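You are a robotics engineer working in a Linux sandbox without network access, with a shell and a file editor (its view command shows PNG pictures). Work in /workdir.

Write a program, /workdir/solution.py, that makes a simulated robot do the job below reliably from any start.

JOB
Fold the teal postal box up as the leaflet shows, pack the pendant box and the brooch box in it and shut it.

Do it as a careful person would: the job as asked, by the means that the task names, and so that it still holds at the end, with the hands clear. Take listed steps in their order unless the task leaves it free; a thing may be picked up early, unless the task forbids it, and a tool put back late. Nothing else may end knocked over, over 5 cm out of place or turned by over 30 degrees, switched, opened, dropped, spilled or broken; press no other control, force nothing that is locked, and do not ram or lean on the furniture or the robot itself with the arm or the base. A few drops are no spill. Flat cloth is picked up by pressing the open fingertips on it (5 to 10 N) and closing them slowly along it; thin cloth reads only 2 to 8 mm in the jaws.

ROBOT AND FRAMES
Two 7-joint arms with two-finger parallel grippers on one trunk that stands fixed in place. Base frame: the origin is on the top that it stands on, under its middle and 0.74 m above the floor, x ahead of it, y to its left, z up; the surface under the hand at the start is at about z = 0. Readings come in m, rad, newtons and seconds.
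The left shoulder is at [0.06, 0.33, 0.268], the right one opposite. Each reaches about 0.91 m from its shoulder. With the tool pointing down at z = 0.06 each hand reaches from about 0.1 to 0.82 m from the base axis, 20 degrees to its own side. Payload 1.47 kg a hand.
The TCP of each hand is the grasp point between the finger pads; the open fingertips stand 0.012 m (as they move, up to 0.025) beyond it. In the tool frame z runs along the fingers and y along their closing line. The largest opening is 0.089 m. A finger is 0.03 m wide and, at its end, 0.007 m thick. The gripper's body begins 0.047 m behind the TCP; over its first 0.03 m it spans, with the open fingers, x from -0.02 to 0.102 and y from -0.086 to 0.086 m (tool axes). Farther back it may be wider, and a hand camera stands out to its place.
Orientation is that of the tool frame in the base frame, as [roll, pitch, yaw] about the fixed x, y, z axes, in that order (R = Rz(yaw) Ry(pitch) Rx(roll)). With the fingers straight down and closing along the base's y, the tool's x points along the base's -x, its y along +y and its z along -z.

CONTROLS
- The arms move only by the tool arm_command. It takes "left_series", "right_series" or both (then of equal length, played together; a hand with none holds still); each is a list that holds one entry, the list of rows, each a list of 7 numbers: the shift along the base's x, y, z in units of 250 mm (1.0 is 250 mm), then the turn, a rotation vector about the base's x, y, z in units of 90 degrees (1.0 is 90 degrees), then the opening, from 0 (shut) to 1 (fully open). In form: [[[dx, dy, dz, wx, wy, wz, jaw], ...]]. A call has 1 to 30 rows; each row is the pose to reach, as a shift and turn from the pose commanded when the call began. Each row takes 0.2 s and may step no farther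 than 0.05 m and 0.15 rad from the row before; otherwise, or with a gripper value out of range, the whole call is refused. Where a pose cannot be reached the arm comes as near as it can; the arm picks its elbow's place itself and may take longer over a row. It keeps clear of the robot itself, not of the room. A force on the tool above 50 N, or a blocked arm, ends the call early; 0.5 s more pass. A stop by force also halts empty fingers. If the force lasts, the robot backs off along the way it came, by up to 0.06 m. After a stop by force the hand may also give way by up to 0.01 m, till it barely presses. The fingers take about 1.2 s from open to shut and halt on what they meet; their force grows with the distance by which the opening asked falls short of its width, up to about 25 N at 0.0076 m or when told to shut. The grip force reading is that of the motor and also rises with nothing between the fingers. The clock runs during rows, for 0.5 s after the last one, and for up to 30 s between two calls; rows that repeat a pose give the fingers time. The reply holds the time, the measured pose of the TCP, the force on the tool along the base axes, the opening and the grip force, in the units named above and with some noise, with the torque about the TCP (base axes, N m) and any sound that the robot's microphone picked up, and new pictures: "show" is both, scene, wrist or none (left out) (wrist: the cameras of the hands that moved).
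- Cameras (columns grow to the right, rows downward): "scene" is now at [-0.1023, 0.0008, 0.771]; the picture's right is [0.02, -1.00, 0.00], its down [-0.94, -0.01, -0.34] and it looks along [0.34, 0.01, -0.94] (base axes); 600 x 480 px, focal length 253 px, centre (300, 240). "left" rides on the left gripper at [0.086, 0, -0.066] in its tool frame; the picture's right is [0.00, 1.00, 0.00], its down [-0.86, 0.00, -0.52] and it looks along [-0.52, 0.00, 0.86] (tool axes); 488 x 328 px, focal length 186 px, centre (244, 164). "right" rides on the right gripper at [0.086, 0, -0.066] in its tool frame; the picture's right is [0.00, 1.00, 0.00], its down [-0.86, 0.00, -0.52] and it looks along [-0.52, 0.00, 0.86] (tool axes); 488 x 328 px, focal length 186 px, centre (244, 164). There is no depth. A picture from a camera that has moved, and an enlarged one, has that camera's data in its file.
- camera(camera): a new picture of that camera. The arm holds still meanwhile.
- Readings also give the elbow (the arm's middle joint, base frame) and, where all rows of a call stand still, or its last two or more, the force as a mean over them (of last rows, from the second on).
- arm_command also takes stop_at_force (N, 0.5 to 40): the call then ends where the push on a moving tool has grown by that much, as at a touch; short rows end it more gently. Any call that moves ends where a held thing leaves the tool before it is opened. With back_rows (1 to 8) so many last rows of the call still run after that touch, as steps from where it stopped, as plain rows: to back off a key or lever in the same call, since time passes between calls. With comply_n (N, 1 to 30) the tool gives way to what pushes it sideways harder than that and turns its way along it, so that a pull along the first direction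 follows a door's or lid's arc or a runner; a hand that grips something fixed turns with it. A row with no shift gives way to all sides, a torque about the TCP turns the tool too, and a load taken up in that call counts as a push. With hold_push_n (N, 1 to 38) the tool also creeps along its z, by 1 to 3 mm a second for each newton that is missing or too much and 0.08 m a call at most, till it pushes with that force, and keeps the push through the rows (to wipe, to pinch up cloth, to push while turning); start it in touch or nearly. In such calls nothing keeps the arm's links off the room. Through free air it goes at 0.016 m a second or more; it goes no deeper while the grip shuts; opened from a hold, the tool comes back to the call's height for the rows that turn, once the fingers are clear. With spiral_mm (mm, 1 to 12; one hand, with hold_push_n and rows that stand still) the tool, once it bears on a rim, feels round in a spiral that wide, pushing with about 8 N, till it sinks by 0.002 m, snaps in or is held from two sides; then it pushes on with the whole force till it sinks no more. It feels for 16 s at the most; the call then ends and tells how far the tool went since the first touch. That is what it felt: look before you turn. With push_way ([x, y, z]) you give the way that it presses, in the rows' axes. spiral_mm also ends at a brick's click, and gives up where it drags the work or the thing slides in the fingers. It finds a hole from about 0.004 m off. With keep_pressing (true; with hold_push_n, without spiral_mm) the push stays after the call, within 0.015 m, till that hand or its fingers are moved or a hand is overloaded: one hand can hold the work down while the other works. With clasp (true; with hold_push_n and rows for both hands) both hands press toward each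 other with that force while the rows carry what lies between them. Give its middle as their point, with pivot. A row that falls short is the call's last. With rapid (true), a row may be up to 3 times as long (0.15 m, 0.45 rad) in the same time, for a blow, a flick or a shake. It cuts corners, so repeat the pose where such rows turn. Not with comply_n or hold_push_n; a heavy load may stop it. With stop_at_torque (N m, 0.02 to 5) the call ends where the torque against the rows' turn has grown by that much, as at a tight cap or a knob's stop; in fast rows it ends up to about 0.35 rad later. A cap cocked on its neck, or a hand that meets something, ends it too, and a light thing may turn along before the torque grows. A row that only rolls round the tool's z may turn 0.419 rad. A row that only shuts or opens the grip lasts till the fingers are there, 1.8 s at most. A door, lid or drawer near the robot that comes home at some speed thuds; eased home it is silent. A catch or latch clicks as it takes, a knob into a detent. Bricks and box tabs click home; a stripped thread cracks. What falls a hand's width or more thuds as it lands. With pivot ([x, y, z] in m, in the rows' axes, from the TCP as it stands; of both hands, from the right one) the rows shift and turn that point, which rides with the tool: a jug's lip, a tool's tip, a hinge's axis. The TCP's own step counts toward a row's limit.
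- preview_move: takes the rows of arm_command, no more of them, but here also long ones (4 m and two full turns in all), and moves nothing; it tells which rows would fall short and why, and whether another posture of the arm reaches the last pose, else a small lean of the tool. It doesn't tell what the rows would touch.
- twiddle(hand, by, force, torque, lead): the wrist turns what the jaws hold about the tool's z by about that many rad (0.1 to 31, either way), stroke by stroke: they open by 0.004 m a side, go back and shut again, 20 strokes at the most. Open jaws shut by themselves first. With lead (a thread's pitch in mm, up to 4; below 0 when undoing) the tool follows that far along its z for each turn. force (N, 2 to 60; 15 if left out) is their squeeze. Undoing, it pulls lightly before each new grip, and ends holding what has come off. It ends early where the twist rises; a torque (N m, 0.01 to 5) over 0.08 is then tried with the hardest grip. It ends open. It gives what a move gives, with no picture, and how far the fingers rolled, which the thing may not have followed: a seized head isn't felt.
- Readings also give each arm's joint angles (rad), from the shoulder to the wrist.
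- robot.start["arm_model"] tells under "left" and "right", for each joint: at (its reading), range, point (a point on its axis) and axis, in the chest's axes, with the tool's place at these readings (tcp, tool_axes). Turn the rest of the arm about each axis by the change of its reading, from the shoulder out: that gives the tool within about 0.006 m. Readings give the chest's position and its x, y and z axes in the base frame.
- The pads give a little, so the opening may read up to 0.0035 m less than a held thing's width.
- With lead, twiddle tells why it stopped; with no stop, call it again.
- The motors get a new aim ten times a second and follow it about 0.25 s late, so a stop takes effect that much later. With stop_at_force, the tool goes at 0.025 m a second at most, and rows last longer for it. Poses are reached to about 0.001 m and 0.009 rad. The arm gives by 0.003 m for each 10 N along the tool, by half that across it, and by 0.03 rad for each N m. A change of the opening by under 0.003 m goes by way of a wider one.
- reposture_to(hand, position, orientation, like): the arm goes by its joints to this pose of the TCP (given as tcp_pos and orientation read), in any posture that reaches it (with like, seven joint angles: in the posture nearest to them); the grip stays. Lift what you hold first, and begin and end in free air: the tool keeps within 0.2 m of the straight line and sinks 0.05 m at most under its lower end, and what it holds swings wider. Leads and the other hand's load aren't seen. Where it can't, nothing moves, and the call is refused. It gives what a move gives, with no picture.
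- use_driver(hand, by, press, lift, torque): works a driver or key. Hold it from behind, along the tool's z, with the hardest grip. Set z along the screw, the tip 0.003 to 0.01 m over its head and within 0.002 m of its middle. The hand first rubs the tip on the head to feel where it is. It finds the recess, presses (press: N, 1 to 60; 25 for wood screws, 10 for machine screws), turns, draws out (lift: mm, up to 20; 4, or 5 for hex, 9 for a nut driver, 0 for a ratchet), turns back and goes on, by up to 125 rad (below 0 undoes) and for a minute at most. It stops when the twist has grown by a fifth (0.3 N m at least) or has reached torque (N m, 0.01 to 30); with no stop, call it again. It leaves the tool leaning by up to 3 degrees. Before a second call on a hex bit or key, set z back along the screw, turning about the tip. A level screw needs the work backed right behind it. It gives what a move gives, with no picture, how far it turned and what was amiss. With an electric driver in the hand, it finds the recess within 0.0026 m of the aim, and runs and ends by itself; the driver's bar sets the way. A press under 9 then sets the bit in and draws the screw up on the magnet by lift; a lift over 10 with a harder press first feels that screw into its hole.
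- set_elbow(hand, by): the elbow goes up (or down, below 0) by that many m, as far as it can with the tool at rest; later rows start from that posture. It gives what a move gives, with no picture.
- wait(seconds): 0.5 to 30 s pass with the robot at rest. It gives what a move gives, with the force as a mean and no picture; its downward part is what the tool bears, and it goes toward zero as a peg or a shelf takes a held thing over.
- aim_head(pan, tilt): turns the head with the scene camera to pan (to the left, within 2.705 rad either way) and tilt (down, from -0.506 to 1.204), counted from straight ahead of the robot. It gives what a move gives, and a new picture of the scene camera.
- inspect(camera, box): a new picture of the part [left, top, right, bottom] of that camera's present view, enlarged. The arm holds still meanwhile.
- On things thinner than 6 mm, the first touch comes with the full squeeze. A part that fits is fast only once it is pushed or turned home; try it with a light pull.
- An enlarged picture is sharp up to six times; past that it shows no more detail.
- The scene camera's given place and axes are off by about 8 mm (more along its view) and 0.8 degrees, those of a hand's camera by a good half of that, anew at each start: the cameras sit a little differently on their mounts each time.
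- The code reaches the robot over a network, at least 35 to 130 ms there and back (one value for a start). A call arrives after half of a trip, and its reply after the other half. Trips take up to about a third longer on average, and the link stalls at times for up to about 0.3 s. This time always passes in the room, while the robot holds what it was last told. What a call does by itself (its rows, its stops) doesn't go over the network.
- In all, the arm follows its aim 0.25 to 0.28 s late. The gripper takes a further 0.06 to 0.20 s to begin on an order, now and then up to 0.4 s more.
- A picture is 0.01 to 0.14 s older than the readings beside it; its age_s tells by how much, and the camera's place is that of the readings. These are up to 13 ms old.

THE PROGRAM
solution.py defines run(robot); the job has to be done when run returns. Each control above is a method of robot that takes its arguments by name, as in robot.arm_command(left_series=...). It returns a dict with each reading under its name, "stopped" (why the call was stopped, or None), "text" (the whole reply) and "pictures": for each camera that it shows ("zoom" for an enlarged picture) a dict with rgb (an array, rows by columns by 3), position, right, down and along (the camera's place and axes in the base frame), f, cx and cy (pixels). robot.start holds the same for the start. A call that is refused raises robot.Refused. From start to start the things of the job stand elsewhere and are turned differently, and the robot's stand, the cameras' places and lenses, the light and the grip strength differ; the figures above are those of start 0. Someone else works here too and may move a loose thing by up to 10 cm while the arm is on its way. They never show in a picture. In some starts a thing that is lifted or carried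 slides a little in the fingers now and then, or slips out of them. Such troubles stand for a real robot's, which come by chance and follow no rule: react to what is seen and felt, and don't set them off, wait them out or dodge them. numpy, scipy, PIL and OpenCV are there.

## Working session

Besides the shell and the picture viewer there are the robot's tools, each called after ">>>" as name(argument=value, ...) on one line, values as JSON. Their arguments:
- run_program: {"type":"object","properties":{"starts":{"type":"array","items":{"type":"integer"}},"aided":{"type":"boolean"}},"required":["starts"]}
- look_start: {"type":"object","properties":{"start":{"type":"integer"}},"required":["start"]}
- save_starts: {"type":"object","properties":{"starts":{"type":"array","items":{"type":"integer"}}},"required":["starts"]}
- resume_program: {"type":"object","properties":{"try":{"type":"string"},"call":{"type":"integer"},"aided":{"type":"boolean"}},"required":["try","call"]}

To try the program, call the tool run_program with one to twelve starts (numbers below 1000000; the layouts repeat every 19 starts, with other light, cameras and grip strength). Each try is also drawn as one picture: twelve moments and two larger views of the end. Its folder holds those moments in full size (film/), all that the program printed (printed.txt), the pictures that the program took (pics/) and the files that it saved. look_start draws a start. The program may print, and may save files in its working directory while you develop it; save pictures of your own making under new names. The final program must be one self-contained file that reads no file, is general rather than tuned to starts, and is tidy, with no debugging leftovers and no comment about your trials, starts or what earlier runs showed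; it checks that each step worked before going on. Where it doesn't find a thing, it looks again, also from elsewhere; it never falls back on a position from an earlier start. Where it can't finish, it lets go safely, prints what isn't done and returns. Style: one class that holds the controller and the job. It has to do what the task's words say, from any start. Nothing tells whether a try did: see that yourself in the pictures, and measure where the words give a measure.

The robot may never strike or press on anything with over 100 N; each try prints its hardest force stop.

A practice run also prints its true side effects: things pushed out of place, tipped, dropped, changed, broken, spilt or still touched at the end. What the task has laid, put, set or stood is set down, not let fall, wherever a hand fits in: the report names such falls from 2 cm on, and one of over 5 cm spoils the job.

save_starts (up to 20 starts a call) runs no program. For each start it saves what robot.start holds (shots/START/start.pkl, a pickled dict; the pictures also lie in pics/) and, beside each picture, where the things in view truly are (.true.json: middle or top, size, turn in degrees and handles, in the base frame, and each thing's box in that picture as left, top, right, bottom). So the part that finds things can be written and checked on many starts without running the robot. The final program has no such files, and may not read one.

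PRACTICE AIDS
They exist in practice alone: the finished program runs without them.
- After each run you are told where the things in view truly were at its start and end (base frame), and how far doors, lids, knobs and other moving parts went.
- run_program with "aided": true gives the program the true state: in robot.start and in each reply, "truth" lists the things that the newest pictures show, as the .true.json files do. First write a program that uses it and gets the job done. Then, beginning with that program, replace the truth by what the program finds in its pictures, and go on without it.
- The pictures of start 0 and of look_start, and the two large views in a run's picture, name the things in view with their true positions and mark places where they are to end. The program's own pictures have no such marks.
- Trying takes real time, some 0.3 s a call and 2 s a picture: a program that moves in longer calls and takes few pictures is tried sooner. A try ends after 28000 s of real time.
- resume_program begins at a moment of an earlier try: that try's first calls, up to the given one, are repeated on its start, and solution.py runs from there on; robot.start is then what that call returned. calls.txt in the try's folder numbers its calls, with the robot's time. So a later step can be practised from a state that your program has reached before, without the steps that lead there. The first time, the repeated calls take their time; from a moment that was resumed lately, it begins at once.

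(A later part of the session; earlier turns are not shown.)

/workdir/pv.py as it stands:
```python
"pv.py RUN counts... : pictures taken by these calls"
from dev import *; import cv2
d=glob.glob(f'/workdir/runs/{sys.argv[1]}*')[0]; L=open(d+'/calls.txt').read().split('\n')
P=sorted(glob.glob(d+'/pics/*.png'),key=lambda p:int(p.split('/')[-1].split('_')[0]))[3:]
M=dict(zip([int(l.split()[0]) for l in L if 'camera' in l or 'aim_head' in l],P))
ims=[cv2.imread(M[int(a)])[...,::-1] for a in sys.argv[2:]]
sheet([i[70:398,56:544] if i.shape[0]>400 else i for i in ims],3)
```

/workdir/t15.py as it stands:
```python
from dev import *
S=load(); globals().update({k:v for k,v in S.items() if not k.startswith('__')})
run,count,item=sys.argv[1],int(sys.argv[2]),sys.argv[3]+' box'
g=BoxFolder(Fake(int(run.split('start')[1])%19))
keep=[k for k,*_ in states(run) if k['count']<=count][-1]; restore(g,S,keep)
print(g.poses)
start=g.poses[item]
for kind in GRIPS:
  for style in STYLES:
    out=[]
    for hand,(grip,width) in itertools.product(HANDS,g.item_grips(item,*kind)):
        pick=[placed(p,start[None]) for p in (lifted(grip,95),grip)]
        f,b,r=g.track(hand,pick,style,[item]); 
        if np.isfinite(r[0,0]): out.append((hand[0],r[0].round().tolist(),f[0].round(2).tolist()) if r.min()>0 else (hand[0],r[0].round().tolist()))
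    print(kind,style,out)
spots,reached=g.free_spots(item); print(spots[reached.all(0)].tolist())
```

```bash
cd /workdir && for r in 075_start19 075_start21 075_start23 075_start27 075_start28 072_start0 072_start1 072_start3 072_start14 072_start17 072_start18; do echo == $r; grep -A6 "shut the lid" runs/$r/log.txt | cut -c1-170; n=$(grep -A1 "shut the lid" runs/$r/log.txt | grep -o '\[[0-9]*\]' | head -1 | tr -d '[]'); awk -v a=$n '$1>=a' runs/$r/trace.txt | cut -c1-90 | sed -n 2,18p; done 2>&1 | head -190
```

```text
== 075_start19
shut the lid with the left hand
   [657] postal  q0.69 277,-220,13 err -0.7 1.8 0.1 lw=104(96)
      peek fl=86 lid=94 bw=87
   [682] postal  q0.84 278,-218,13 err -1.1 1.3 0.0 bw=90(87) lid=90(94) fl=60(86)
The postal box is folded, packed and shut.
659 r [-25.8 -69.7  52.8] w50 [-0.5 -1.2 -0.3] [-0.7 -0.1  0.2] -0.31 -0.36 -0.00 2.93 0.5
660 r [-25.3 -70.9  44.5] w50 [-1.   0.3 -0.2] [-1.3 -0.3  6.4] -0.30 -0.32 -0.01 2.93 0.6
661 r [-25.2 -70.8  44.4] w50 [-0.9 -0.8 -0.3] [-1.4 -1.   6.6] -0.30 -0.32 -0.01 2.93 0.6
662 r [-25.  -71.9  43.7] w51 [0.5 0.5 0.1] [-1.7  0.8 10.2] -0.30 -0.31 -0.01 2.92 0.60 0
663 r [-24.8 -72.1  43.4] w51 [0.4 0.2 0.6] [-1.9 -0.2 16.6] -0.30 -0.30 -0.01 2.92 0.60 0
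664 r [-24.2 -72.1  43.4] w52 [ 1.1 -0.2 -0.2] [-4.6 -0.8 19.6] -0.30 -0.29 -0.01 2.92 0.6
665 r [-23.9 -72.4  43.1] w52 [-0.1 -0.5 -0.4] [-3.  -0.2 22.8] -0.30 -0.29 -0.01 2.91 0.6
666 l [ 48.1 159.7  97.8] w89 [0.5 0.1 0.7] [-3.5 -1.1 22.6] 1.21 -0.05 -0.10 2.64 0.96 0.
667 l [ 48.3 -19.4 116.5] w89 [-1.2  1.5  1.5] [-3.5 -1.3 21.6] 1.24 0.40 -0.13 1.95 0.29 
668 l [ 47.8 -35.4  95.5] w89 [0.4 1.1 1.1] [-2.7 -1.1 21.1] 1.26 0.53 -0.17 1.76 0.23 0.6
669 l [ 48.4 -21.6  78.3] w57 [-0.9 -2.1  1.9] [-3.3 -1.7 20.7] 1.27 0.72 -0.20 1.39 0.13 
670 l [ 48.4 -57.2  52.3] w57 [-0.4  1.2  0.8] [-0.7 -1.  20.9] 1.24 0.67 -0.14 1.62 0.21 
671 l [ 48.  -63.1  52.7] w57 [0.6 0.1 0. ] [-2.4 -0.9 20.4] 1.24 0.68 -0.14 1.60 0.21 0.6
676 l [ 48.4 -63.6  67.9] w57 [0.4 0.9 0.4] [-3.2 -1.6 21.1] 1.24 0.66 -0.14 1.59 0.20 0.7
677 l [110.8 -49.4 110.4] w57 [ 0.7 -0.2 -0.2] [-1.9 -0.6 21.8] 1.14 0.60 -0.15 1.55 0.21 
678 l [111.  -49.2 110.1] w63 [ 0.  -0.3  0. ] [-1.3 -1.2 21.8] 1.14 0.61 -0.15 1.55 0.21 
679 r [-26.4 -71.  128.1] w56 [-0.2 -0.1 -0.3] [-0.2 -0.1 -1. ] -0.35 -0.60 -0.02 2.85 0.4
== 075_start21
shut the lid with the left hand
   [665] postal  q0.72 336,-199,378 err 0.1 0.2 -0.5
      peek fl=85 lid=94 bw=87
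   [691] postal  q0.88 335,-195,378 err -0.1 0.4 0.2 bw=88 lid=93(94) fl=62(85)
The postal box is folded, packed and shut.
667 r [-24.6 -70.6  53.1] w50 [ 0.4  0.3 -0.2] [ 1.4 -0.3 -0.1] -0.17 -0.11 0.01 2.70 0.62
668 r [-24.1 -71.   44.1] w50 [-0.   0.2 -0.5] [0.3 0.5 2.5] -0.17 -0.08 0.01 2.70 0.64 0.
669 r [-24.2 -71.   43.9] w50 [ 1.1 -0.2  0.2] [ 0.3 -1.6  5.7] -0.17 -0.08 0.01 2.70 0.64
670 r [-24.1 -71.2  43.6] w50 [ 0.1 -0.3  0.8] [ 0.5 -0.2  8.2] -0.17 -0.07 0.01 2.70 0.64
671 r [-24.  -71.2  43.4] w50 [-0.6  0.2 -0.7] [-1.5 -0.6 11.6] -0.17 -0.07 0.01 2.69 0.64
672 r [-23.4 -73.1  41.9] w51 [-0.2 -0.  -1.2] [-1.6 -0.7 17.4] -0.17 -0.06 0.00 2.69 0.64
673 r [-23.4 -73.7  41.4] w52 [ 0.6 -0.7 -0.2] [-2.  -2.6 21.2] -0.17 -0.06 0.00 2.69 0.65
674 r [-23.1 -73.8  41.3] w52 [0.6 0.6 0.5] [-3.3 -1.5 22.6] -0.17 -0.05 0.00 2.69 0.65 0.
675 l [ 47.8 160.6  93.2] w89 [ 0.1 -0.1 -0.1] [-2.  -1.9 22. ] 1.08 -0.01 -0.07 2.61 1.02
676 l [ 48.3 -13.2 119.9] w89 [0.3 0.7 2.7] [-2.5 -1.5 20.7] 1.14 0.38 -0.15 1.97 0.35 0.4
677 l [ 46.3 -35.3  93.8] w89 [-0.6  1.1  2.4] [-2.1 -1.2 21.5] 1.18 0.55 -0.19 1.74 0.26 
678 l [ 47.8 -21.5  78.5] w57 [-0.4 -2.6  2.4] [-2.6 -1.5 21.5] 1.19 0.74 -0.23 1.36 0.15 
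679 l [ 47.  -56.7  52.2] w56 [-0.3 -0.1  0.3] [-1.4 -2.1 21.2] 1.16 0.69 -0.17 1.59 0.23 
680 l [ 47.  -62.5  52.3] w56 [ 0.4 -0.7  0.4] [-2.4 -1.9 20.8] 1.16 0.70 -0.17 1.58 0.23 
685 l [ 48.1 -62.4  67.7] w56 [-0.5 -0.5  0.1] [-0.8 -0.8 20.3] 1.16 0.67 -0.17 1.57 0.23 
686 l [108.6 -48.3 108.5] w56 [-0.2  0.8 -0.8] [-1.5 -2.  19.9] 1.06 0.62 -0.18 1.52 0.23 
687 l [109.5 -49.3 110.2] w62 [-0.6 -0.2  0.1] [-1.8 -1.4 20. ] 1.06 0.63 -0.18 1.51 0.23 
== 075_start23
shut the lid with the right hand
   [730] postal  q0.69 233,233,162 err 0.8 -1.2 -0.0
   STOP 743 stopped in row 17 (right hand): the held thing left the tool; the comm [-1.1, 1.5, 20.1] [1.5, 2.3, 0.7]
      peek fl=84 lw=94 lid=95 bw=87
   [758] postal  q0.79 233,231,162 err 0.4 -0.5 0.1 bw=88 lid=93(95) fl=59(84) lw=102(94)
The postal box is folded, packed and shut.
732 l [ 24.1 -69.9  51. ] w50 [-0.2  0.6  0.8] [ 0.6  0.5 -0.7] -0.42 -0.45 0.01 2.99 0.48
733 l [ 24.4 -69.4  44.1] w50 [ 1.  -1.9  4. ] [ 0.4  0.  -0.2] -0.41 -0.41 0.01 3.00 0.50
734 l [ 24.7 -69.9  43.7] w50 [-0.2  0.3  9.3] [-0.1  0.1 -0.4] -0.41 -0.41 0.01 3.00 0.50
735 l [ 24.6 -69.9  43.6] w50 [1.9 0.2 9.9] [-0.6 -0.7 -0.1] -0.41 -0.41 0.01 3.00 0.50 1.
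736 l [ 24.  -71.2  42.5] w51 [ 0.5 -0.7 15.4] [-0.7 -0.1  0.4] -0.42 -0.39 0.01 2.99 0.50
737 l [ 24.2 -72.   42.1] w52 [ 1.8 -0.5 18.7] [-0.1 -0.4  0.2] -0.42 -0.38 0.00 2.99 0.50
738 l [ 23.9 -72.2  41.9] w52 [ 1.5 -0.1 23. ] [-0.1 -0.8 -0.2] -0.42 -0.38 0.00 2.98 0.50
739 l [ 23.8 -72.1  41.9] w52 [ 2.4 -0.  22.2] [-0.2  0.3  0.3] -0.42 -0.38 0.00 2.98 0.50
740 r [-48.2 151.9 107.6] w89 [ 2.7 -0.9 22.5] [ 0.3 -0.1  0.6] 1.31 -0.11 -0.09 2.75 0.36
741 r [-49.1 -27.8 105. ] w89 [ 0.8 -1.7 21.8] [ 0.6 -0.1  0.9] 1.22 0.43 -0.03 1.91 0.06 
742 r [-48.3 -34.6  95.1] w89 [ 3.6 -1.1 21.7] [-1.1  1.7  1.6] 1.22 0.49 -0.03 1.82 0.05 
743 r [-47.7 -22.3  77.2] w57 [ 1.5 -1.1 20.1] [-0.7 -2.7  0.7] 1.23 0.68 -0.04 1.44 0.02 
745 r [-47.7 -21.9  77.5] w57 [ 0.9 -0.3 21.3] [ 0.5 -2.1  2.1] 1.23 0.68 -0.04 1.44 0.02 
746 r [-47.6 -55.6  51.4] w56 [ 1.9 -0.7 22.2] [1.4 0.3 1.6] 1.21 0.63 -0.02 1.68 0.04 0.6
747 r [-48.6 -61.2  51.3] w56 [ 1.1 -1.4 22.1] [ 0.8 -0.2  0.3] 1.22 0.64 -0.02 1.67 0.04 
752 r [-48.6 -62.1  66.2] w56 [ 1.6 -1.1 22.2] [ 0.3 -0.1  0.1] 1.22 0.62 -0.02 1.66 0.04 
753 r [-110.1  -46.5  108.2] w56 [ 2.5 -1.1 20.9] [1.  0.3 0.5] 1.11 0.53 -0.02 1.67 0.06 
== 075_start27
shut the lid with the left hand
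   [657] postal  q0.68 244,-159,20 err -1.7 1.3 -0.5 lw=104(96)
      peek fl=86 lid=94 bw=87
   [682] postal  q0.82 243,-155,20 err -1.6 1.2 0.2 bw=88 lid=91(94) fl=60(86) lw=92(95)
The postal box is folded, packed and shut.
659 r [-25.6 -69.8  52.1] w50 [ 0.7  1.  -0.7] [ 0.6  0.2 -0.7] -0.04 -0.46 0.01 3.01 0.65
660 r [-24.6 -70.5  44.9] w50 [ 0.3  0.5 -0.2] [-1.3  0.   5.3] -0.03 -0.41 0.00 3.01 0.67
661 r [-24.4 -70.9  44.7] w50 [-0.4  1.2 -0.8] [-1.5  0.9  8.3] -0.03 -0.41 0.00 3.01 0.68
662 r [-24.4 -70.6  44.2] w51 [-0.6  0.9 -0.2] [-2.2 -1.9 11.6] -0.03 -0.41 0.00 3.00 0.68
663 r [-23.9 -70.7  43.9] w51 [-0.2 -0.6  0.3] [-3.1 -2.7 15.3] -0.03 -0.40 -0.00 3.00 0.6
664 r [-23.3 -72.4  43.1] w52 [0.5 0.  0.4] [-2.8 -2.1 21.5] -0.04 -0.39 -0.01 3.00 0.68 0
665 r [-23.3 -72.4  43.1] w52 [ 0.5 -0.7 -0.3] [-3.2 -0.6 21.5] -0.04 -0.39 -0.01 3.00 0.6
666 l [ 47.6 161.9  93.1] w89 [ 0.6  0.3 -0.2] [-2.3 -2.9 21.8] 1.31 -0.33 -0.20 3.00 0.30
667 l [ 48.2 -14.4 119.8] w89 [0.6 2.1 2.2] [-2.7 -2.6 20.4] 1.14 0.15 -0.02 2.31 0.13 0.2
668 l [ 48.3 -34.9  95.1] w89 [-0.4  0.3  1.5] [-2.  -1.1 20.6] 1.16 0.30 -0.04 2.11 0.07 
669 l [ 48.  -21.6  79. ] w57 [ 0.3 -1.8  1.2] [-1.5 -1.8 21.5] 1.17 0.45 -0.05 1.80 0.02 
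670 l [ 48.  -58.2  52.1] w57 [-0.2  0.7  1.3] [-2.5 -2.6 21.1] 1.19 0.45 -0.06 1.98 0.08 
671 l [ 47.8 -62.9  52.7] w57 [0.9 1.2 0.7] [-1.7 -2.8 21.9] 1.18 0.45 -0.06 1.98 0.09 0.5
676 l [ 48.3 -62.9  66.9] w57 [ 0.5 -0.6 -0.2] [-2.2 -1.8 20.1] 1.18 0.43 -0.06 1.97 0.09 
677 l [109.5 -49.9 109.6] w57 [-0.3  0.4  0. ] [-1.1 -2.1 20.5] 1.07 0.34 -0.07 1.96 0.11 
678 l [110.2 -50.  110.3] w63 [ 0.4 -0.4 -0.1] [-1.3 -2.5 20.2] 1.07 0.34 -0.07 1.96 0.11 
679 r [-25.7 -70.8 127.2] w56 [ 0.4  0.6 -0.5] [0.3 0.1 0.4] -0.10 -0.72 -0.00 2.93 0.52 1
== 075_start28
shut the lid with the right hand
   [816] postal  q0.63 354,-196,229 err -1.7 -0.8 -0.2
      peek fl=85 lid=95 bw=87
   [842] postal  q0.84 356,-201,229 err -1.1 0.6 0.1 bw=88 lid=92(94) fl=60(85)
The postal box is folded, packed and shut.
818 l [-24.5 -70.6  52. ] w50 [ 0.1 -0.6 -0.3] [0.6 0.5 0.1] 1.08 0.28 -0.09 2.31 -1.45 0.
819 l [-25.1 -70.6  43.7] w50 [1.2 0.3 2.2] [0.2 0.3 0. ] 1.09 0.30 -0.10 2.29 -1.52 0.12 
820 l [-25.3 -70.6  43.5] w50 [-0.5 -0.5  3.4] [-0.4 -0.2  0.1] 1.09 0.30 -0.10 2.29 -1.52
821 l [-25.4 -69.4  43.5] w50 [-0.3 -2.1  7.7] [ 0.1 -0.1  0. ] 1.09 0.30 -0.10 2.29 -1.53
822 l [-25.4 -69.3  43.4] w51 [-1.8 -1.9 10.5] [ 0.8 -0.3  0. ] 1.09 0.31 -0.10 2.29 -1.55
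823 l [-25.4 -69.4  43. ] w51 [-1.2 -4.1 14.8] [-1.1 -0.1  0.3] 1.09 0.31 -0.11 2.29 -1.58
824 l [-25.3 -69.3  42.8] w53 [-2.1 -7.5 22. ] [ 0.9 -0.6 -0.5] 1.09 0.31 -0.11 2.28 -1.62
825 l [-25.3 -69.2  42.8] w52 [-2.4 -6.6 20. ] [-0.1 -0.1 -0.6] 1.09 0.31 -0.11 2.28 -1.61
826 r [ 47.2 160.7  94.9] w88 [-2.6 -6.8 20.4] [0.3 1.3 0.2] -0.13 0.23 -0.04 2.12 0.27 1.
827 r [ 48.3 -18.8 116.7] w88 [-2.5 -6.2 21.9] [-0.1  0.7  1. ] -0.02 -0.35 0.21 2.68 0.40
828 r [ 48.4 -35.6  95.2] w88 [-2.8 -6.6 21.5] [-1.2  0.9  1.2] 0.03 -0.43 0.30 2.80 0.42 
829 r [ 47.8 -21.1  78. ] w56 [-1.9 -5.9 20.7] [ 0.1 -1.1  1.7] 0.04 -0.57 0.52 2.92 0.30 
830 r [ 48.  -57.9  51.7] w56 [-1.6 -5.3 22.6] [ 0.1 -0.2 -0.1] 0.08 -0.39 0.39 2.89 0.48 
831 r [ 48.5 -62.   52.1] w56 [-2.5 -6.1 21.9] [0.4 0.5 0.1] 0.08 -0.39 0.39 2.89 0.50 0.7
836 r [ 48.5 -62.2  66.5] w56 [-3.  -5.3 21.4] [ 1.8  1.9 -2.5] 0.08 -0.45 0.38 2.88 0.48 
837 r [111.4 -51.2 109.3] w56 [-0.1 -4.6 21.5] [-0.  -0.6  0. ] 0.03 -0.81 0.22 2.96 0.36 
838 r [110.7 -50.7 109.7] w62 [-1.4 -3.5 21.6] [0.2 0.5 0.4] 0.03 -0.81 0.22 2.96 0.36 1.1
== 072_start0
shut the lid with the right hand
   [768] postal  q0.67 279,95,171 err 0.6 -0.2 0.0
   STOP 781 stopped in row 4 (right hand): the held thing left the tool; the comma [-3.7, 3.2, 21.3] [1.0, 3.0, 2.3]
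      peek fl=85 lid=95 lw=94 bw=87
   [795] postal  q0.87 280,93,171 err 0.8 -0.3 0.2 bw=89(87) lid=91(95) fl=60(85) lw=104(94) rw=93?
The postal box is folded, packed and shut.
770 l [ 26.2 -69.4  52.7] w50 [-0.   0.8  0.1] [ 1.1 -0.3  0.1]
771 l [ 25.4 -70.1  44.2] w50 [ 1.6 -0.5  3.7] [ 0.4 -1.1  0.3]
772 l [ 25.1 -70.1  44. ] w50 [ 2.3 -0.2  6.6] [-0.2 -0.5  1.1]
773 l [ 24.6 -70.2  43.7] w51 [ 3.  -1.2 10.1] [-0.3  0.2 -0.6]
774 l [ 24.1 -70.4  43.6] w52 [ 4.6 -0.6 15.8] [-0.2  0.2  0.2]
775 l [ 24.1 -69.6  43.1] w52 [ 4.6 -1.9 22.6] [ 0.1 -0.1  0.4]
776 l [ 23.8 -69.7  43. ] w52 [ 6.5 -2.2 23.5] [0.8 0.2 0.1]
777 r [-47.8 148.9 110.7] w88 [ 5.  -2.2 22.1] [ 0.6 -0.   0.4]
778 r [-48.3 -31.8 100.8] w88 [ 4.3 -2.5 22.1] [0.2 2.3 0.9]
779 r [-48.1 -35.1  96. ] w88 [ 4.5 -3.  21.7] [-1.1  1.9  0.9]
780 r [-48.1 -20.8  77.9] w56 [ 3.2 -1.7 21.7] [-0.3 -1.9  2.9]
781 r [-48.4 -21.7  73.3] w58 [ 4.2 -2.6 21.3] [-0.5 -3.1  2.3]
783 r [-47.1 -61.6  51.6] w57 [ 3.6 -2.  21.3] [ 0.3 -1.1  0.3]
784 r [-47.2 -61.6  51.7] w57 [ 3.6 -2.  21.7] [-0.1 -0.4 -0.1]
789 r [-48.4 -62.   66.4] w57 [ 2.9 -3.7 20.9] [ 0.1  2.  -0.6]
790 r [-108.4  -49.8  109.2] w57 [ 2.4 -1.5 21.1] [-0.7  0.1  0. ]
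791 r [-109.3  -49.8  108.9] w64 [ 2.1 -1.8 20.6] [-0.8  0.1 -0.8]
== 072_start1
shut the lid with the right hand
   [563] postal  q0.75 300,183,167 err -0.5 0.1 -0.4 lbe=83(87)
   STOP 576 stopped in row 3 (right hand): the held thing left the tool; the comma [-1.1, 2.4, 21.1] [0.1, 2.0, 2.0]
      peek fl=85 lw=94 lid=95 bw=87
   [590] postal  q0.84 299,180,167 bw=88 lid=92(95) fl=61(85) lbe=90? lw=103(94)
The postal box is folded, packed and shut.
565 l [ 25.  -69.5  52. ] w50 [-0.  -0.3  1.2] [-0.6 -0.6  0.9]
566 l [ 24.7 -70.1  44.4] w50 [0.7 0.3 2.5] [ 0.4 -0.   0.4]
567 l [ 24.6 -70.6  44. ] w50 [1.6 0.1 8.2] [0.7 0.1 0.3]
568 l [ 24.6 -71.1  43.6] w50 [ 1.3 -2.1  9.2] [0.1 0.2 0.5]
569 l [ 24.  -72.1  42.9] w51 [ 1.  -1.5 14.5] [ 0.1 -0.1 -0.2]
570 l [ 23.6 -72.3  42.4] w52 [ 2.4 -1.3 20.4] [0.1 0.1 0.8]
571 l [ 23.5 -72.9  41.8] w53 [ 3.3 -2.1 22.2] [ 0.7 -0.7  0.2]
572 r [-47.6 166.   87.9] w88 [ 2.8 -1.3 22.4] [-0.6  0.7  0.5]
573 r [-47.5 -13.5 120.9] w89 [ 2.6 -1.7 22.2] [0.3 0.2 1.7]
574 r [-48.1 -34.5  95.8] w89 [ 2.3 -2.3 19.9] [-0.2  0.6  0.9]
575 r [-47.4 -21.7  78.2] w58 [ 1.9 -1.  21.8] [ 0.9 -1.5  1.5]
576 r [-47.9 -21.3  75.1] w57 [ 1.6 -2.1 21.1] [ 0.4 -2.   2. ]
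578 r [-48.4 -59.2  51.1] w57 [ 2.  -2.1 22. ] [0.1 0.  0.8]
579 r [-47.8 -61.9  51.5] w57 [ 2.5 -2.  21.9] [-0.8 -0.3  0.7]
584 r [-47.8 -62.4  67.3] w57 [ 2.  -1.5 22.1] [ 0.3  1.  -0.2]
585 r [-108.6  -48.2  109. ] w57 [ 2.  -2.3 22. ] [ 0.4 -0.1 -0.8]
586 r [-109.6  -49.5  109.5] w62 [ 2.7 -1.7 21.5] [0.1 0.2 0.6]
== 072_start3
shut the lid with the left hand
   [613] postal  q0.66 435,261,53 err 1.1 1.7 0.6
      peek fl=85 lid=95 bw=87
   [640] postal  q0.78 432,262,52 err -1.1 1.3 0.8 bw=89(87) lid=90(94) fl=60(85)
The postal box is folded, packed and shut.
615 r [-24.8 -69.3  52.7] w50 [-0.7 -0.1 -0.3] [-0.5  0.6  0.5]
616 r [-24.8 -69.4  45.5] w50 [-0.1 -0.4 -0.2] [-0.9 -0.5  3.6]
617 r [-24.8 -69.4  45.5] w50 [0.1 0.7 0.5] [ 1.1 -0.1  3.6]
618 r [-24.8 -69.5  45.4] w50 [ 0.   0.3 -0.3] [-0.7 -0.6  4.4]
619 r [-24.6 -69.7  45.2] w50 [0.  0.  0.9] [-1.7 -0.4  9.5]
620 r [-23.9 -70.1  44.6] w51 [ 1.1  0.5 -0.3] [-1.9 -1.7 11.7]
621 r [-22.6 -71.8  43.8] w52 [ 0.9  0.2 -0.4] [-4.8 -2.1 18. ]
622 r [-22.3 -71.7  43.4] w51 [ 0.5  0.5 -0.6] [-5.8 -1.5 21.8]
623 r [-21.9 -71.8  43.2] w51 [-0.   0.2  0.2] [-3.9 -2.2 20.1]
624 l [ 48.6 158.1  97.1] w88 [-0.5 -0.5  0. ] [-3.5 -0.8 20.9]
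625 l [ 48.3 -20.3 116.4] w88 [0.2 2.  1.7] [-3.9 -1.7 19.4]
626 l [ 48.  -34.6  95. ] w88 [0.6 1.1 1.6] [-2.8 -2.3 21.5]
627 l [ 48.  -22.   77.7] w57 [-0.7 -2.9  1.5] [-2.5 -2.4 22. ]
628 l [ 47.3 -57.1  52.4] w56 [ 0.5 -0.3  0.3] [-2.5 -2.3 21.7]
629 l [ 48.1 -62.   52.2] w56 [0.1 0.2 0.3] [-2.5 -2.3 21.4]
634 l [ 48.7 -62.2  67.5] w56 [ 0.7  0.1 -0.9] [-2.9 -2.1 21.2]
635 l [109.5 -49.9 109.6] w56 [ 0.2  0.  -0.3] [-3.4 -1.8 20.7]
== 072_start14
shut the lid with the right hand
   [625] postal  q0.60 216,241,158 err -0.1 0.4 0.2
```

```bash
cd /workdir && awk '$1>=619 && $1<=640' runs/075_start24/trace.txt | cut -c1-130; python3 pv.py 075_start24 617 618 619 637 638 639; sed -n 615,642p runs/075_start24/calls.txt | cut -c1-100
```

```text
620 l [ 25.4 -69.9 129.6] w50 [ 0.3 -0.2 -0.4] [ 0.4 -0.3  0.3] 0.61 -0.78 0.01 3.04 0.76 0.67 1.65
621 l [ 25.  -70.1  51.8] w50 [0.2 0.3 0.1] [ 0.2 -0.1 -0.5] 0.85 -0.40 -0.12 3.03 1.29 0.36 1.13
622 l [ 24.9 -70.6  44.3] w50 [ 2.  -1.5  4.5] [0.8 0.3 0. ] 0.87 -0.35 -0.13 3.01 1.37 0.36 1.04
623 l [ 25.  -69.6  44.4] w51 [ 2.3 -1.7  8.2] [ 1.1  0.2 -0.8] 0.88 -0.35 -0.14 3.01 1.38 0.36 1.04
624 l [ 23.5 -69.2  43.4] w51 [-1.1 -0.6  8.2] [-0.1  0.   0.1] 0.88 -0.34 -0.14 3.00 1.40 0.36 1.01
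625 l [ 22.7 -68.9  42.8] w50 [ 0.1 -2.4 11.5] [-0.8  0.9 -0.6] 0.88 -0.33 -0.14 3.00 1.42 0.36 0.99
626 l [ 22.6 -68.7  42.5] w50 [-0.1 -1.9 14.5] [-0.1 -0.8 -0.5] 0.88 -0.32 -0.15 3.00 1.44 0.36 0.97
627 l [ 22.  -67.7  40.1] w53 [ 2.2 -4.  27.3] [ 0.4 -0.6 -0.4] 0.88 -0.30 -0.16 2.98 1.46 0.38 0.93
628 l [ 22.2 -67.8  40.3] w52 [ 1.5 -3.8 21.4] [-0.5  0.1  0.1] 0.88 -0.30 -0.15 2.99 1.46 0.37 0.93
629 r [-47.9 160.   97.3] w89 [ 2.  -3.6 21.4] [-0.  -0.3 -0.6] 0.42 -0.32 0.02 2.81 0.86 0.61 -0.29
630 r [-48.1 -18.6 115.9] w89 [ 2.  -3.8 20.9] [0.6 2.  0.8] 0.54 -0.00 0.36 2.45 0.53 0.46 0.43
631 r [-47.8 -35.3  95.2] w89 [ 2.  -3.8 20.7] [0.  1.  0.6] 0.58 0.12 0.35 2.36 0.23 0.49 0.72
632 r [-48.3 -21.1  78. ] w56 [ 1.6 -3.2 20.6] [ 0.8 -1.4  1.5] 0.69 0.24 0.29 2.14 -0.15 0.84 1.07
633 r [-49.4 -28.   72.9] w70 [-0.7 -1.1  0.7] [-1.6 -0.8  1.7] 0.61 0.20 0.34 2.25 -0.05 0.65 0.97
635 r [-49.2 -30.3 109.2] w70 [-0.6 -0.1  1.2] [-0.8  0.7  0.9] 0.60 0.12 0.35 2.23 0.01 0.73 0.93
636 l [ 21.3 -69.3 130.8] w55 [-1.3 -2.5 -2. ] [0.5 2.1 2.3] 0.58 -0.76 0.01 3.03 0.81 0.68 1.60
615 1101.0 s reposture_to
616 1102.5 s reposture_to
617 1102.6 s camera
618 1102.9 s camera
619 1103.1 s camera
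620 1105.4 s arm_command
621 1107.2 s arm_command
622 1108.9 s arm_command
623 1110.1 s arm_command
624 1112.0 s arm_command
625 1113.8 s arm_command
626 1115.6 s arm_command
627 1117.9 s arm_command
628 1119.3 s arm_command
629 1121.8 s arm_command
630 1128.4 s arm_command
631 1129.8 s arm_command
632 1133.8 s arm_command
633 1138.9 s arm_command
634 1140.2 s wait
635 1142.2 s arm_command
636 1144.2 s arm_command
637 1144.3 s camera
638 1144.6 s camera
639 1144.8 s camera
640 1149.7 s reposture_to
641 1151.7 s reposture_to
642 1153.7 s reposture_to
```

View /workdir/pics/a.png

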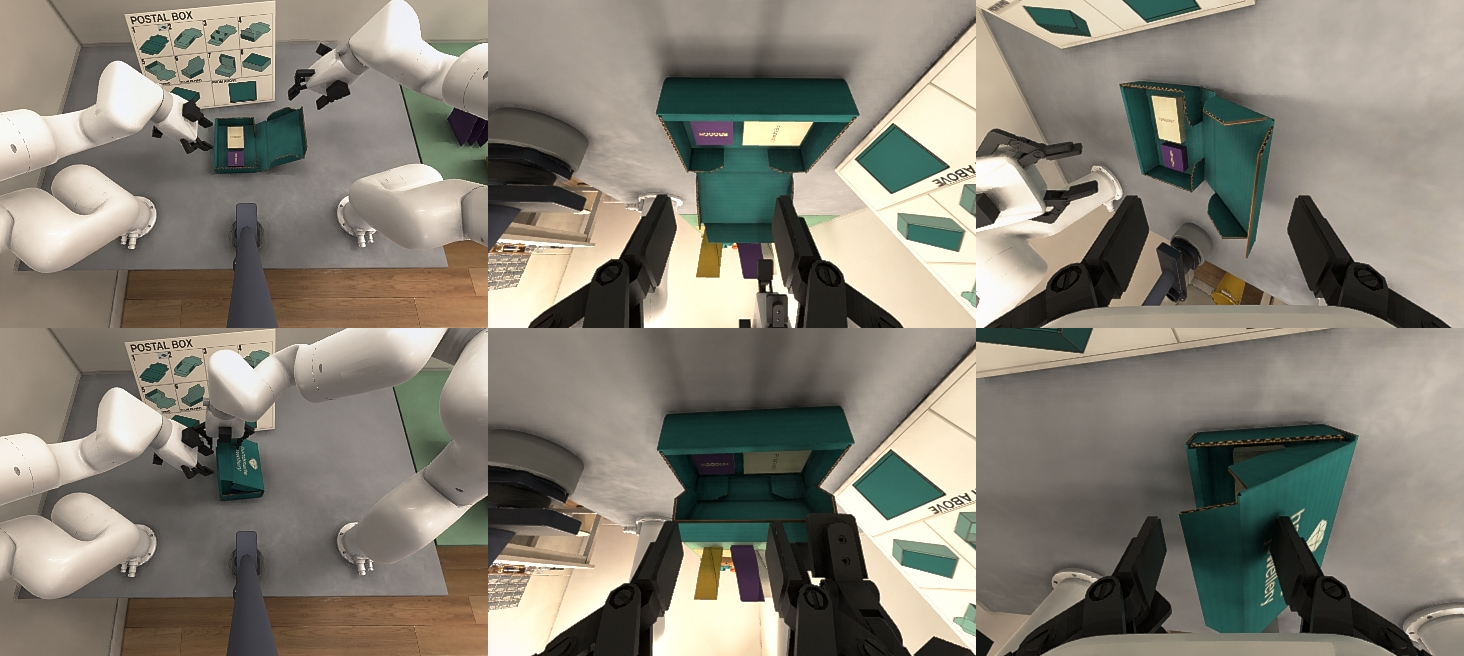

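```bash
cd /workdir && grep -A42 "pack the pendant" runs/075_start28/log.txt | head -60 | cut -c1-170; echo; head -30 runs/075_start23/log.txt | cut -c1-150; echo; head -30 runs/075_start26/log.txt | cut -c1-150
```

```text
pack the pendant box with the left hand
   [587] postal  q0.65 174,-163,265 err -1.4 0.1 -0.6
   [595] pendant q0.75 403,550,91 err 0.9 0.3 0.6
   [606] pendant q0.79 299,302,44 err 1.4 1.2 -0.8
   [611] pendant q0.79 298,304,45 err 0.1 2.8 -0.0
   STOP 617 stopped in row 3 (left hand): the force on the tool passed its limit a [-1.5, 1.8, 4.6] [-0.3, 0.0, 0.7]
   [621] pendant q0.57 180,-119,-5 err -1.0 -6.5 0.2
   [625] postal  q0.70 203,-248,289 err 1.3 0.6 0.3
  setback: the left hand was stopped: stopped in row 3 (left hand): the force on the tool passed its limit at 55 N (the readings are from after the stop); the commanded p
pack the pendant box with the left hand
   [631] postal  q0.66 202,-246,288 err -0.9 0.3 -0.6
   [636] pendant q0.71 180,-113,-6 err -1.2 -0.5 -0.8
   [648] pendant q0.94 193,-217,-162 err -0.4 2.1 -0.6
   [652] postal  q0.72 203,-248,289 err 1.4 -0.0 -0.1
pack the brooch box with the left hand
   [657] postal  q0.67 203,-247,289 err -0.3 0.1 -0.1
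   [665] brooch  q0.96 198,550,-45 err -1.1 -0.5 0.3
   [677] brooch  q0.75 199,100,-90 err -1.8 0.4 -0.1
   [681] postal  q0.77 203,-248,289 err 0.6 0.0 -0.4
  setback: no hand can take the brooch box where it is to go
pack the brooch box with the left hand
   [687] postal  q0.70 203,-247,289 err -0.4 0.1 -0.2
   [692] brooch  q0.75 199,101,-90 err -2.0 0.5 0.1
   [703] brooch  q0.75 200,0,-90 err -2.4 1.1 0.0
   [707] postal  q0.76 203,-248,289 err 0.4 -0.0 -0.4
  setback: no hand can take the brooch box where it is to go
pack the brooch box with the left hand
   [714] postal  q0.65 202,-246,289 err -1.4 -0.0 -0.4
   [719] brooch  q0.75 200,0,-90 err -2.3 1.0 -0.3
   [730] brooch  q0.75 250,0,-90 err -2.9 1.1 0.1
   [734] postal  q0.72 202,-248,289 err 0.4 -0.9 -0.5 lbe=84(88)
  setback: no hand can take the brooch box where it is to go
pack the brooch box with the left hand
   [742] postal  q0.70 202,-246,289 err -1.4 0.1 -0.5
   [749] brooch  q0.75 250,0,-90 err -2.5 1.0 -0.0
   [760] brooch  q0.75 301,1,-90 err -1.9 0.7 -0.1
   [764] postal  q0.72 203,-248,289 err 1.0 -0.3 0.1
  setback: no hand can take the brooch box where it is to go
   [765] brooch  q0.82 301,-1,-90 err -1.7 -0.7 -0.3
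   shift from [ 203. -248.  289.] to [ 353. -198.  229.]
   [771] postal  q0.67 202,-246,288 err -1.5 -0.6 -0.7
   [780] postal  q0.56 356,-197,228 err -2.4 0.7 -1.0 fl=63(51) lbe=90(88)
pack the brooch box with the left hand
   [786] postal  q0.56 356,-198,229 err -1.3 1.6 -0.1
   [791] brooch  q0.75 301,1,-90 err -1.9 0.9 -0.2
   [802] brooch  q0.74 326,-231,-40 err -2.7 -0.9 0.6
   [806] postal  q0.55 355,-197,229 err -1.4 0.2 -0.1 fl=56(51)
shut the lid with the right hand
   [816] postal  q0.63 354,-196,229 err -1.7 -0.8 -0.2
      peek fl=85 lid=95 bw=87
   [842] postal  q0.84 356,-201,229 err -1.1 0.6 0.1 bw=88 lid=92(94) fl=60(85)
The postal box is folded, packed and shut.

   [1] postal  q0.96 182,-6,81 err -5.1 0.7 0.0
   [1] pendant q1.00 203,-298,-11 err 2.6 -6.4 1.4
   [1] brooch  q0.00
   [38] calibra q0.90 184,0,81 err 1.1 0.0 -0.1
   [39] pendant q0.98 204,-293,-11 err 4.0 -1.2 1.2
   [46] pendant q0.91 200,-291,-11 err -0.3 0.8 1.1
   [58] pendant q1.00 252,502,-0 err -0.2 0.8 -0.1
   [59] brooch  q1.00 102,222,-30 err -0.5 3.2 0.7
   [64] brooch  q0.92 102,221,-31 err -0.0 2.0 -0.0
   [75] brooch  q0.75 300,401,-90 err -0.1 2.2 0.4
fold the right side with the left hand
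   [82] postal  q0.81 184,-0,81 err 0.8 -0.1 -0.1
      peek rs=136
   [111] postal  q0.84 182,1,81 err 0.6 -0.2 -0.2 rs=83(81)
   shift from [182.   1.  81.] to [182.  51.  91.]
   [117] postal  q0.88 182,2,81 err 1.2 -0.7 -0.1
   [126] postal  q0.82 181,54,91 err 1.0 -0.6 0.2
fold the left side with the right hand
   [133] postal  q0.77 180,54,91 err 0.7 0.1 0.0
      peek ls=138
   [161] postal  q0.73 179,55,91 err 1.2 0.3 0.0 ls=83
fold the left front ear with the right hand
   [170] postal  q0.85 179,55,91 err 1.1 0.5 -0.0
   [184] postal  q0.83 180,54,91 err 0.5 -0.0 -0.2 lfe=85(83)
fold the right front ear with the left hand
   [193] postal  q0.76 181,54,91 err -0.1 -0.5 -0.2
   [207] postal  q0.78 180,55,91 err 0.4 -0.1 -0.2 rfe=84
   [208] brooch  q0.91 300,402,-90 err 0.3 3.5 0.2
   shift from [180.  55.  91.] to [230. 155. 161.]
   [213] postal  q0.78 180,55,91 err 0.7 0.4 -0.3

   [1] postal  q0.83 195,-32,108 err -6.5 -25.7 -0.7
   [1] pendant q0.99 194,-242,100 err 26.5 -0.8 0.1
   [1] brooch  q1.00 285,188,27 err 34.2 5.6 -0.2
   tight 2 right -19 9 [ 443.  -338.4  285. ]
   tight 3 right -19 9 [ 443.  -338.4  285.1]
   [36] calibra q0.87 168,-35,109 err -0.2 0.2 -0.5
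   [37] pendant q0.99 168,-243,100 err 0.9 -1.7 -0.3
   [43] pendant q0.79 166,-243,99 err -1.2 -1.8 -0.9
   [49] pendant q0.62 72,-270,-74 err -2.7 -0.0 0.6
  setback: the fingers closed to 0 mm, not to 52 mm
   [50] pendant q0.91 75,-271,-75 err 0.2 -0.9 0.2
  setback: no hand can take the pendant box where it is to go
   [51] pendant q0.87 76,-271,-75 err 1.0 -0.9 0.1
  setback: no hand can take the pendant box where it is to go
   [52] pendant q0.93 75,-271,-74 err 0.4 -0.9 0.7
  setback: no hand can take the pendant box where it is to go
   [53] brooch  q0.95 256,183,27 err 4.8 0.6 -0.0
   [59] brooch  q0.75 251,183,26 err -0.2 1.3 -0.9
   [70] brooch  q0.75 251,499,44 err -0.5 1.5 -0.8
fold the left side with the right hand
   [77] postal  q0.83 168,-35,109 err -0.2 0.2 -0.4
      peek ls=138
   STOP 101 stopped in row 2 (left hand): the held thing left the tool; the comman [-0.9, 1.6, 5.2] [0.1, 0.9, -0.8]
   [106] postal  q0.88 168,-34,109 err 0.2 0.2 -0.4 ls=82
   shift from [168. -34. 109.] to [243.  66. 179.]
   [112] postal  q0.88 168,-35,109 err -0.3 0.6 -0.5
   [121] postal  q0.90 242,67,178 err 0.8 0.4 0.2
fold the right side with the right hand
   [136] postal  q0.71 243,67,178 err 0.7 -0.1 0.2
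      peek rs=138
```

```bash
cd /workdir && grep -v "peek" runs/075_start25/log.txt | (head -28; echo ...; tail -28) | cut -c1-150; cat runs/075_start25/printed.txt | head; ls runs/075_start25
```

```text
   [1] postal  q0.79 256,304,215 err 5.8 5.8 0.5
   [1] pendant q0.81 476,510,92 err -4.6 -6.1 -0.6
   [1] brooch  q0.77 204,-5,36 err 0.9 -9.4 1.1
   LEAFLET 2 [ 499.   26. -144.] est err [4.5 7.7] 1.1
   [35] calibra q0.88 258,312,215 err -0.4 1.2 -0.1
   [36] pendant q0.99 487,518,93 err 5.9 2.4 -0.5
   [41] pendant q0.79 482,516,92 err 0.7 0.1 -0.9
   [52] pendant q0.75 750,401,91 err 0.8 0.8 0.7
   [53] brooch  q1.00 203,1,36 err 0.2 -2.5 1.4
   [60] brooch  q0.75 203,5,35 err 0.4 1.1 0.4
   [72] brooch  q0.79 752,249,45 err 0.4 1.4 0.2
fold the left side with the left hand
   [81] postal  q0.79 258,313,215 err -0.9 0.5 -0.2
   [108] postal  q0.86 258,312,215 err -0.1 0.4 -0.0 ls=79(81)
fold the left side with the left hand
   [113] postal  q0.88 258,312,215 err -0.2 0.3 -0.0
   [136] postal  q0.86 259,311,215 err -0.2 0.4 0.1
   [137] brooch  q0.70 756,245,44 err 4.1 -3.1 -0.7
   [137] pendant q1.00 757,401,89 err 8.1 0.8 -0.6
   shift from [259. 311. 215.] to [384. 311.  55.]
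   [143] postal  q0.91 259,310,215 err -0.7 1.3 0.2
   [153] postal  q0.79 387,310,55 err 0.2 -2.5 -0.1
fold the right side with the left hand
   [160] postal  q0.74 386,310,55 err 0.1 -1.2 -0.1
   [187] postal  q0.75 385,308,55 err 0.3 -1.3 -0.3 rs=82
fold the left front ear with the right hand
   [193] postal  q0.78 386,309,55 err 0.8 -1.9 -0.2
   [208] postal  q0.76 387,308,55 err 0.7 -2.2 -0.2 lfe=86(84)
...
  setback: no hand can take the pendant box where it is to go
  setback: no hand can take the pendant box where it is to go
Not done: could not pack the pendant box and pack the brooch box.
calls.txt
film
film.png
log.txt
pics
printed.txt
solution.py
states.pkl
trace.txt
```

```bash
cd /workdir; export OMP_NUM_THREADS=1; grep -v peek runs/075_start25/log.txt | grep -A24 "pack the pendant" | head -50 | cut -c1-150; python3 t15.py 075_start25 700 pendant | cut -c1-260 | head -40
```

```text
pack the pendant box with the left hand
   [577] postal  q0.76 282,456,-157 err 0.3 1.0 0.4
   [581] postal  q0.74 281,456,-157 err 0.3 0.9 0.3
  setback: no hand can take the pendant box where it is to go
pack the pendant box with the left hand
   [586] postal  q0.75 282,456,-157 err 0.1 1.0 0.3
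   [590] postal  q0.72 282,456,-157 err 0.1 0.8 0.1
  setback: no hand can take the pendant box where it is to go
pack the pendant box with the left hand
   [596] postal  q0.79 283,457,-157 err -1.2 1.0 0.1
   [600] postal  q0.77 283,456,-157 err -1.3 1.2 -0.0
  setback: no hand can take the pendant box where it is to go
pack the pendant box with the left hand
   [608] postal  q0.66 283,456,-157 err -1.0 1.4 -0.0
   [612] postal  q0.68 283,456,-157 err -1.0 1.6 -0.0
  setback: no hand can take the pendant box where it is to go
   shift from [ 283.  456. -157.] to [408. 331. -47.]
   [620] postal  q0.73 281,456,-156 err 0.8 0.9 0.7
   [629] postal  q0.74 409,330,-47 err 1.2 0.3 0.3 fl=59(52)
pack the pendant box with the left hand
   [634] postal  q0.72 409,331,-47 err 0.4 0.9 -0.3
   [638] postal  q0.72 409,331,-47 err 0.3 0.9 -0.3
  setback: no hand can take the pendant box where it is to go
pack the pendant box with the left hand
   [643] postal  q0.74 409,332,-47 err 0.2 1.0 -0.2
   [647] postal  q0.73 409,331,-47 err 0.3 1.0 -0.3
  setback: no hand can take the pendant box where it is to go
pack the pendant box with the left hand
   [653] postal  q0.72 410,331,-47 err 1.2 1.0 0.1
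   [657] postal  q0.72 410,331,-47 err 1.1 1.1 0.1
  setback: no hand can take the pendant box where it is to go
pack the pendant box with the left hand
   [664] postal  q0.73 410,331,-47 err 1.0 1.2 0.1
   [668] postal  q0.73 410,331,-47 err 1.2 1.1 0.1
  setback: no hand can take the pendant box where it is to go
   shift from [410. 331. -47.] to [385. 306. -37.]
   [675] postal  q0.72 410,331,-47 err 0.8 1.5 -0.1
   [684] postal  q0.75 386,305,-37 err 0.8 1.6 -0.2
pack the pendant box with the left hand
   [691] postal  q0.78 387,305,-37 err 1.2 1.3 -0.5
   [695] postal  q0.78 386,305,-37 err 1.2 1.1 -0.4
  setback: no hand can take the pendant box where it is to go
pack the pendant box with the left hand
   [700] postal  q0.78 387,305,-37 err 1.3 1.2 -0.5
   [704] postal  q0.76 387,305,-37 err 1.3 1.2 -0.4
  setback: no hand can take the pendant box where it is to go
pack the pendant box with the left hand
   [710] postal  q0.75 386,305,-38 err 0.1 1.2 -0.6
   [714] postal  q0.74 385,306,-38 err -0.1 1.1 -0.7
  setback: no hand can take the pendant box where it is to go
{'postal box': array([386.4, 304.8, -37.4]), 'pendant box': array([757.1, 400.8,  89.4]), 'brooch box': array([756.1, 244.9,  44.3])}
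(0, 0, 0) (0, 0) [('l', [-7.0, -inf]), ('l', [4.0, 21.0], [-0.1, 0.99, 0.0, 0.86, 0.0, 1.29, -0.11])]
(0, 0, 0) (0.7, 0) [('l', [-8.0, -inf]), ('l', [-7.0, -inf])]
(0, 0, 0) (-0.7, 0) [('l', [-7.0, -inf]), ('l', [-7.0, -inf])]
(0, 1, 0) (0, 0) [('l', [8.0, 19.0], [-0.1, 1.0, 0.0, 0.87, 0.0, 1.28, 1.46]), ('l', [8.0, 39.0], [-0.1, 1.0, 0.0, 0.87, 0.0, 1.28, -1.68])]
(0, 1, 0) (0.7, 0) [('l', [-3.0, -inf]), ('l', [-3.0, -inf])]
(0, 1, 0) (-0.7, 0) [('l', [-3.0, -inf]), ('l', [-3.0, -inf])]
(25, 0, 0) (0, 0) [('l', [13.0, 19.0], [-0.11, 0.63, 0.0, 1.64, 0.12, 0.44, 2.93]), ('l', [52.0, 53.0], [-0.11, 0.63, 0.0, 1.64, 0.12, 0.44, -0.21])]
(25, 0, 0) (0.7, 0) [('l', [33.0, 52.0], [-0.68, 0.77, 0.7, 1.6, -0.73, 0.56, -2.83]), ('l', [52.0, 53.0], [-0.68, 0.77, 0.7, 1.6, -0.73, 0.56, 0.31])]
(25, 0, 0) (-0.7, 0) [('l', [59.0, 52.0], [0.45, 0.77, -0.7, 1.59, 0.88, 0.62, 2.48]), ('l', [52.0, 53.0], [0.45, 0.77, -0.7, 1.59, 0.88, 0.62, -0.66])]
(25, 1, 5) (0, 0) [('l', [-13.0, -inf]), ('l', [31.0, 46.0], [0.04, 0.98, 0.0, 0.93, -0.46, 1.28, 1.75]), ('l', [30.0, 14.0], [0.04, 0.98, 0.0, 0.93, -0.46, 1.28, -1.39]), ('l', [-9.0, -inf])]
(25, 1, 5) (0.7, 0) [('l', [-243.0, -inf]), ('l', [13.0, 28.0], [-0.26, 1.09, 0.7, 0.88, -1.05, 1.47, 1.91]), ('l', [13.0, 14.0], [-0.26, 1.09, 0.7, 0.88, -1.05, 1.47, -1.23]), ('l', [-250.0, -inf])]
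(25, 1, 5) (-0.7, 0) [('l', [36.0, 45.0], [0.37, 1.08, -0.7, 0.94, 0.18, 1.23, 1.5]), ('l', [36.0, 14.0], [0.37, 1.08, -0.7, 0.94, 0.18, 1.23, -1.65])]
(25, 0, 18) (0, 0) [('l', [16.0, 23.0], [-0.11, 0.57, 0.0, 1.74, 0.13, 0.4, 2.91]), ('l', [65.0, 56.0], [-0.11, 0.57, 0.0, 1.74, 0.13, 0.4, -0.23])]
(25, 0, 18) (0.7, 0) [('l', [34.0, 52.0], [-0.71, 0.72, 0.7, 1.69, -0.72, 0.52, -2.82]), ('l', [65.0, 56.0], [-0.71, 0.72, 0.7, 1.69, -0.72, 0.52, 0.32])]
(25, 0, 18) (-0.7, 0) [('l', [72.0, 52.0], [0.47, 0.71, -0.7, 1.68, 0.88, 0.58, 2.46]), ('l', [65.0, 56.0], [0.47, 0.71, -0.7, 1.68, 0.88, 0.58, -0.68])]
(40, 0, 10) (0, 0) [('l', [65.0, 21.0], [-0.03, 0.58, 0.0, 1.84, 0.84, 0.03, 2.27]), ('l', [65.0, 43.0], [-0.03, 0.58, 0.0, 1.84, 0.84, 0.03, -0.87])]
(40, 0, 10) (0.7, 0) [('l', [71.0, 21.0], [-0.8, 0.75, 0.7, 1.78, -1.28, 0.2, -2.35]), ('l', [71.0, 28.0], [-0.8, 0.75, 0.7, 1.78, -1.28, 0.2, 0.79])]
(40, 0, 10) (-0.7, 0) [('l', [71.0, 22.0], [0.54, 0.72, -0.7, 1.76, 1.48, 0.36, 1.93]), ('l', [71.0, 52.0], [0.54, 0.72, -0.7, 1.76, 1.48, 0.36, -1.21])]
(40, 1, 5) (0, 0) [('l', [13.0, 10.0], [0.12, 1.05, 0.0, 0.88, -0.71, 1.37, 1.89]), ('l', [13.0, -15.0])]
(40, 1, 5) (0.7, 0) [('l', [-2.0, -inf]), ('l', [-2.0, -inf])]
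(40, 1, 5) (-0.7, 0) [('l', [28.0, 24.0], [0.43, 1.14, -0.7, 0.92, -0.08, 1.25, 1.66]), ('l', [28.0, -15.0])]
[]
```

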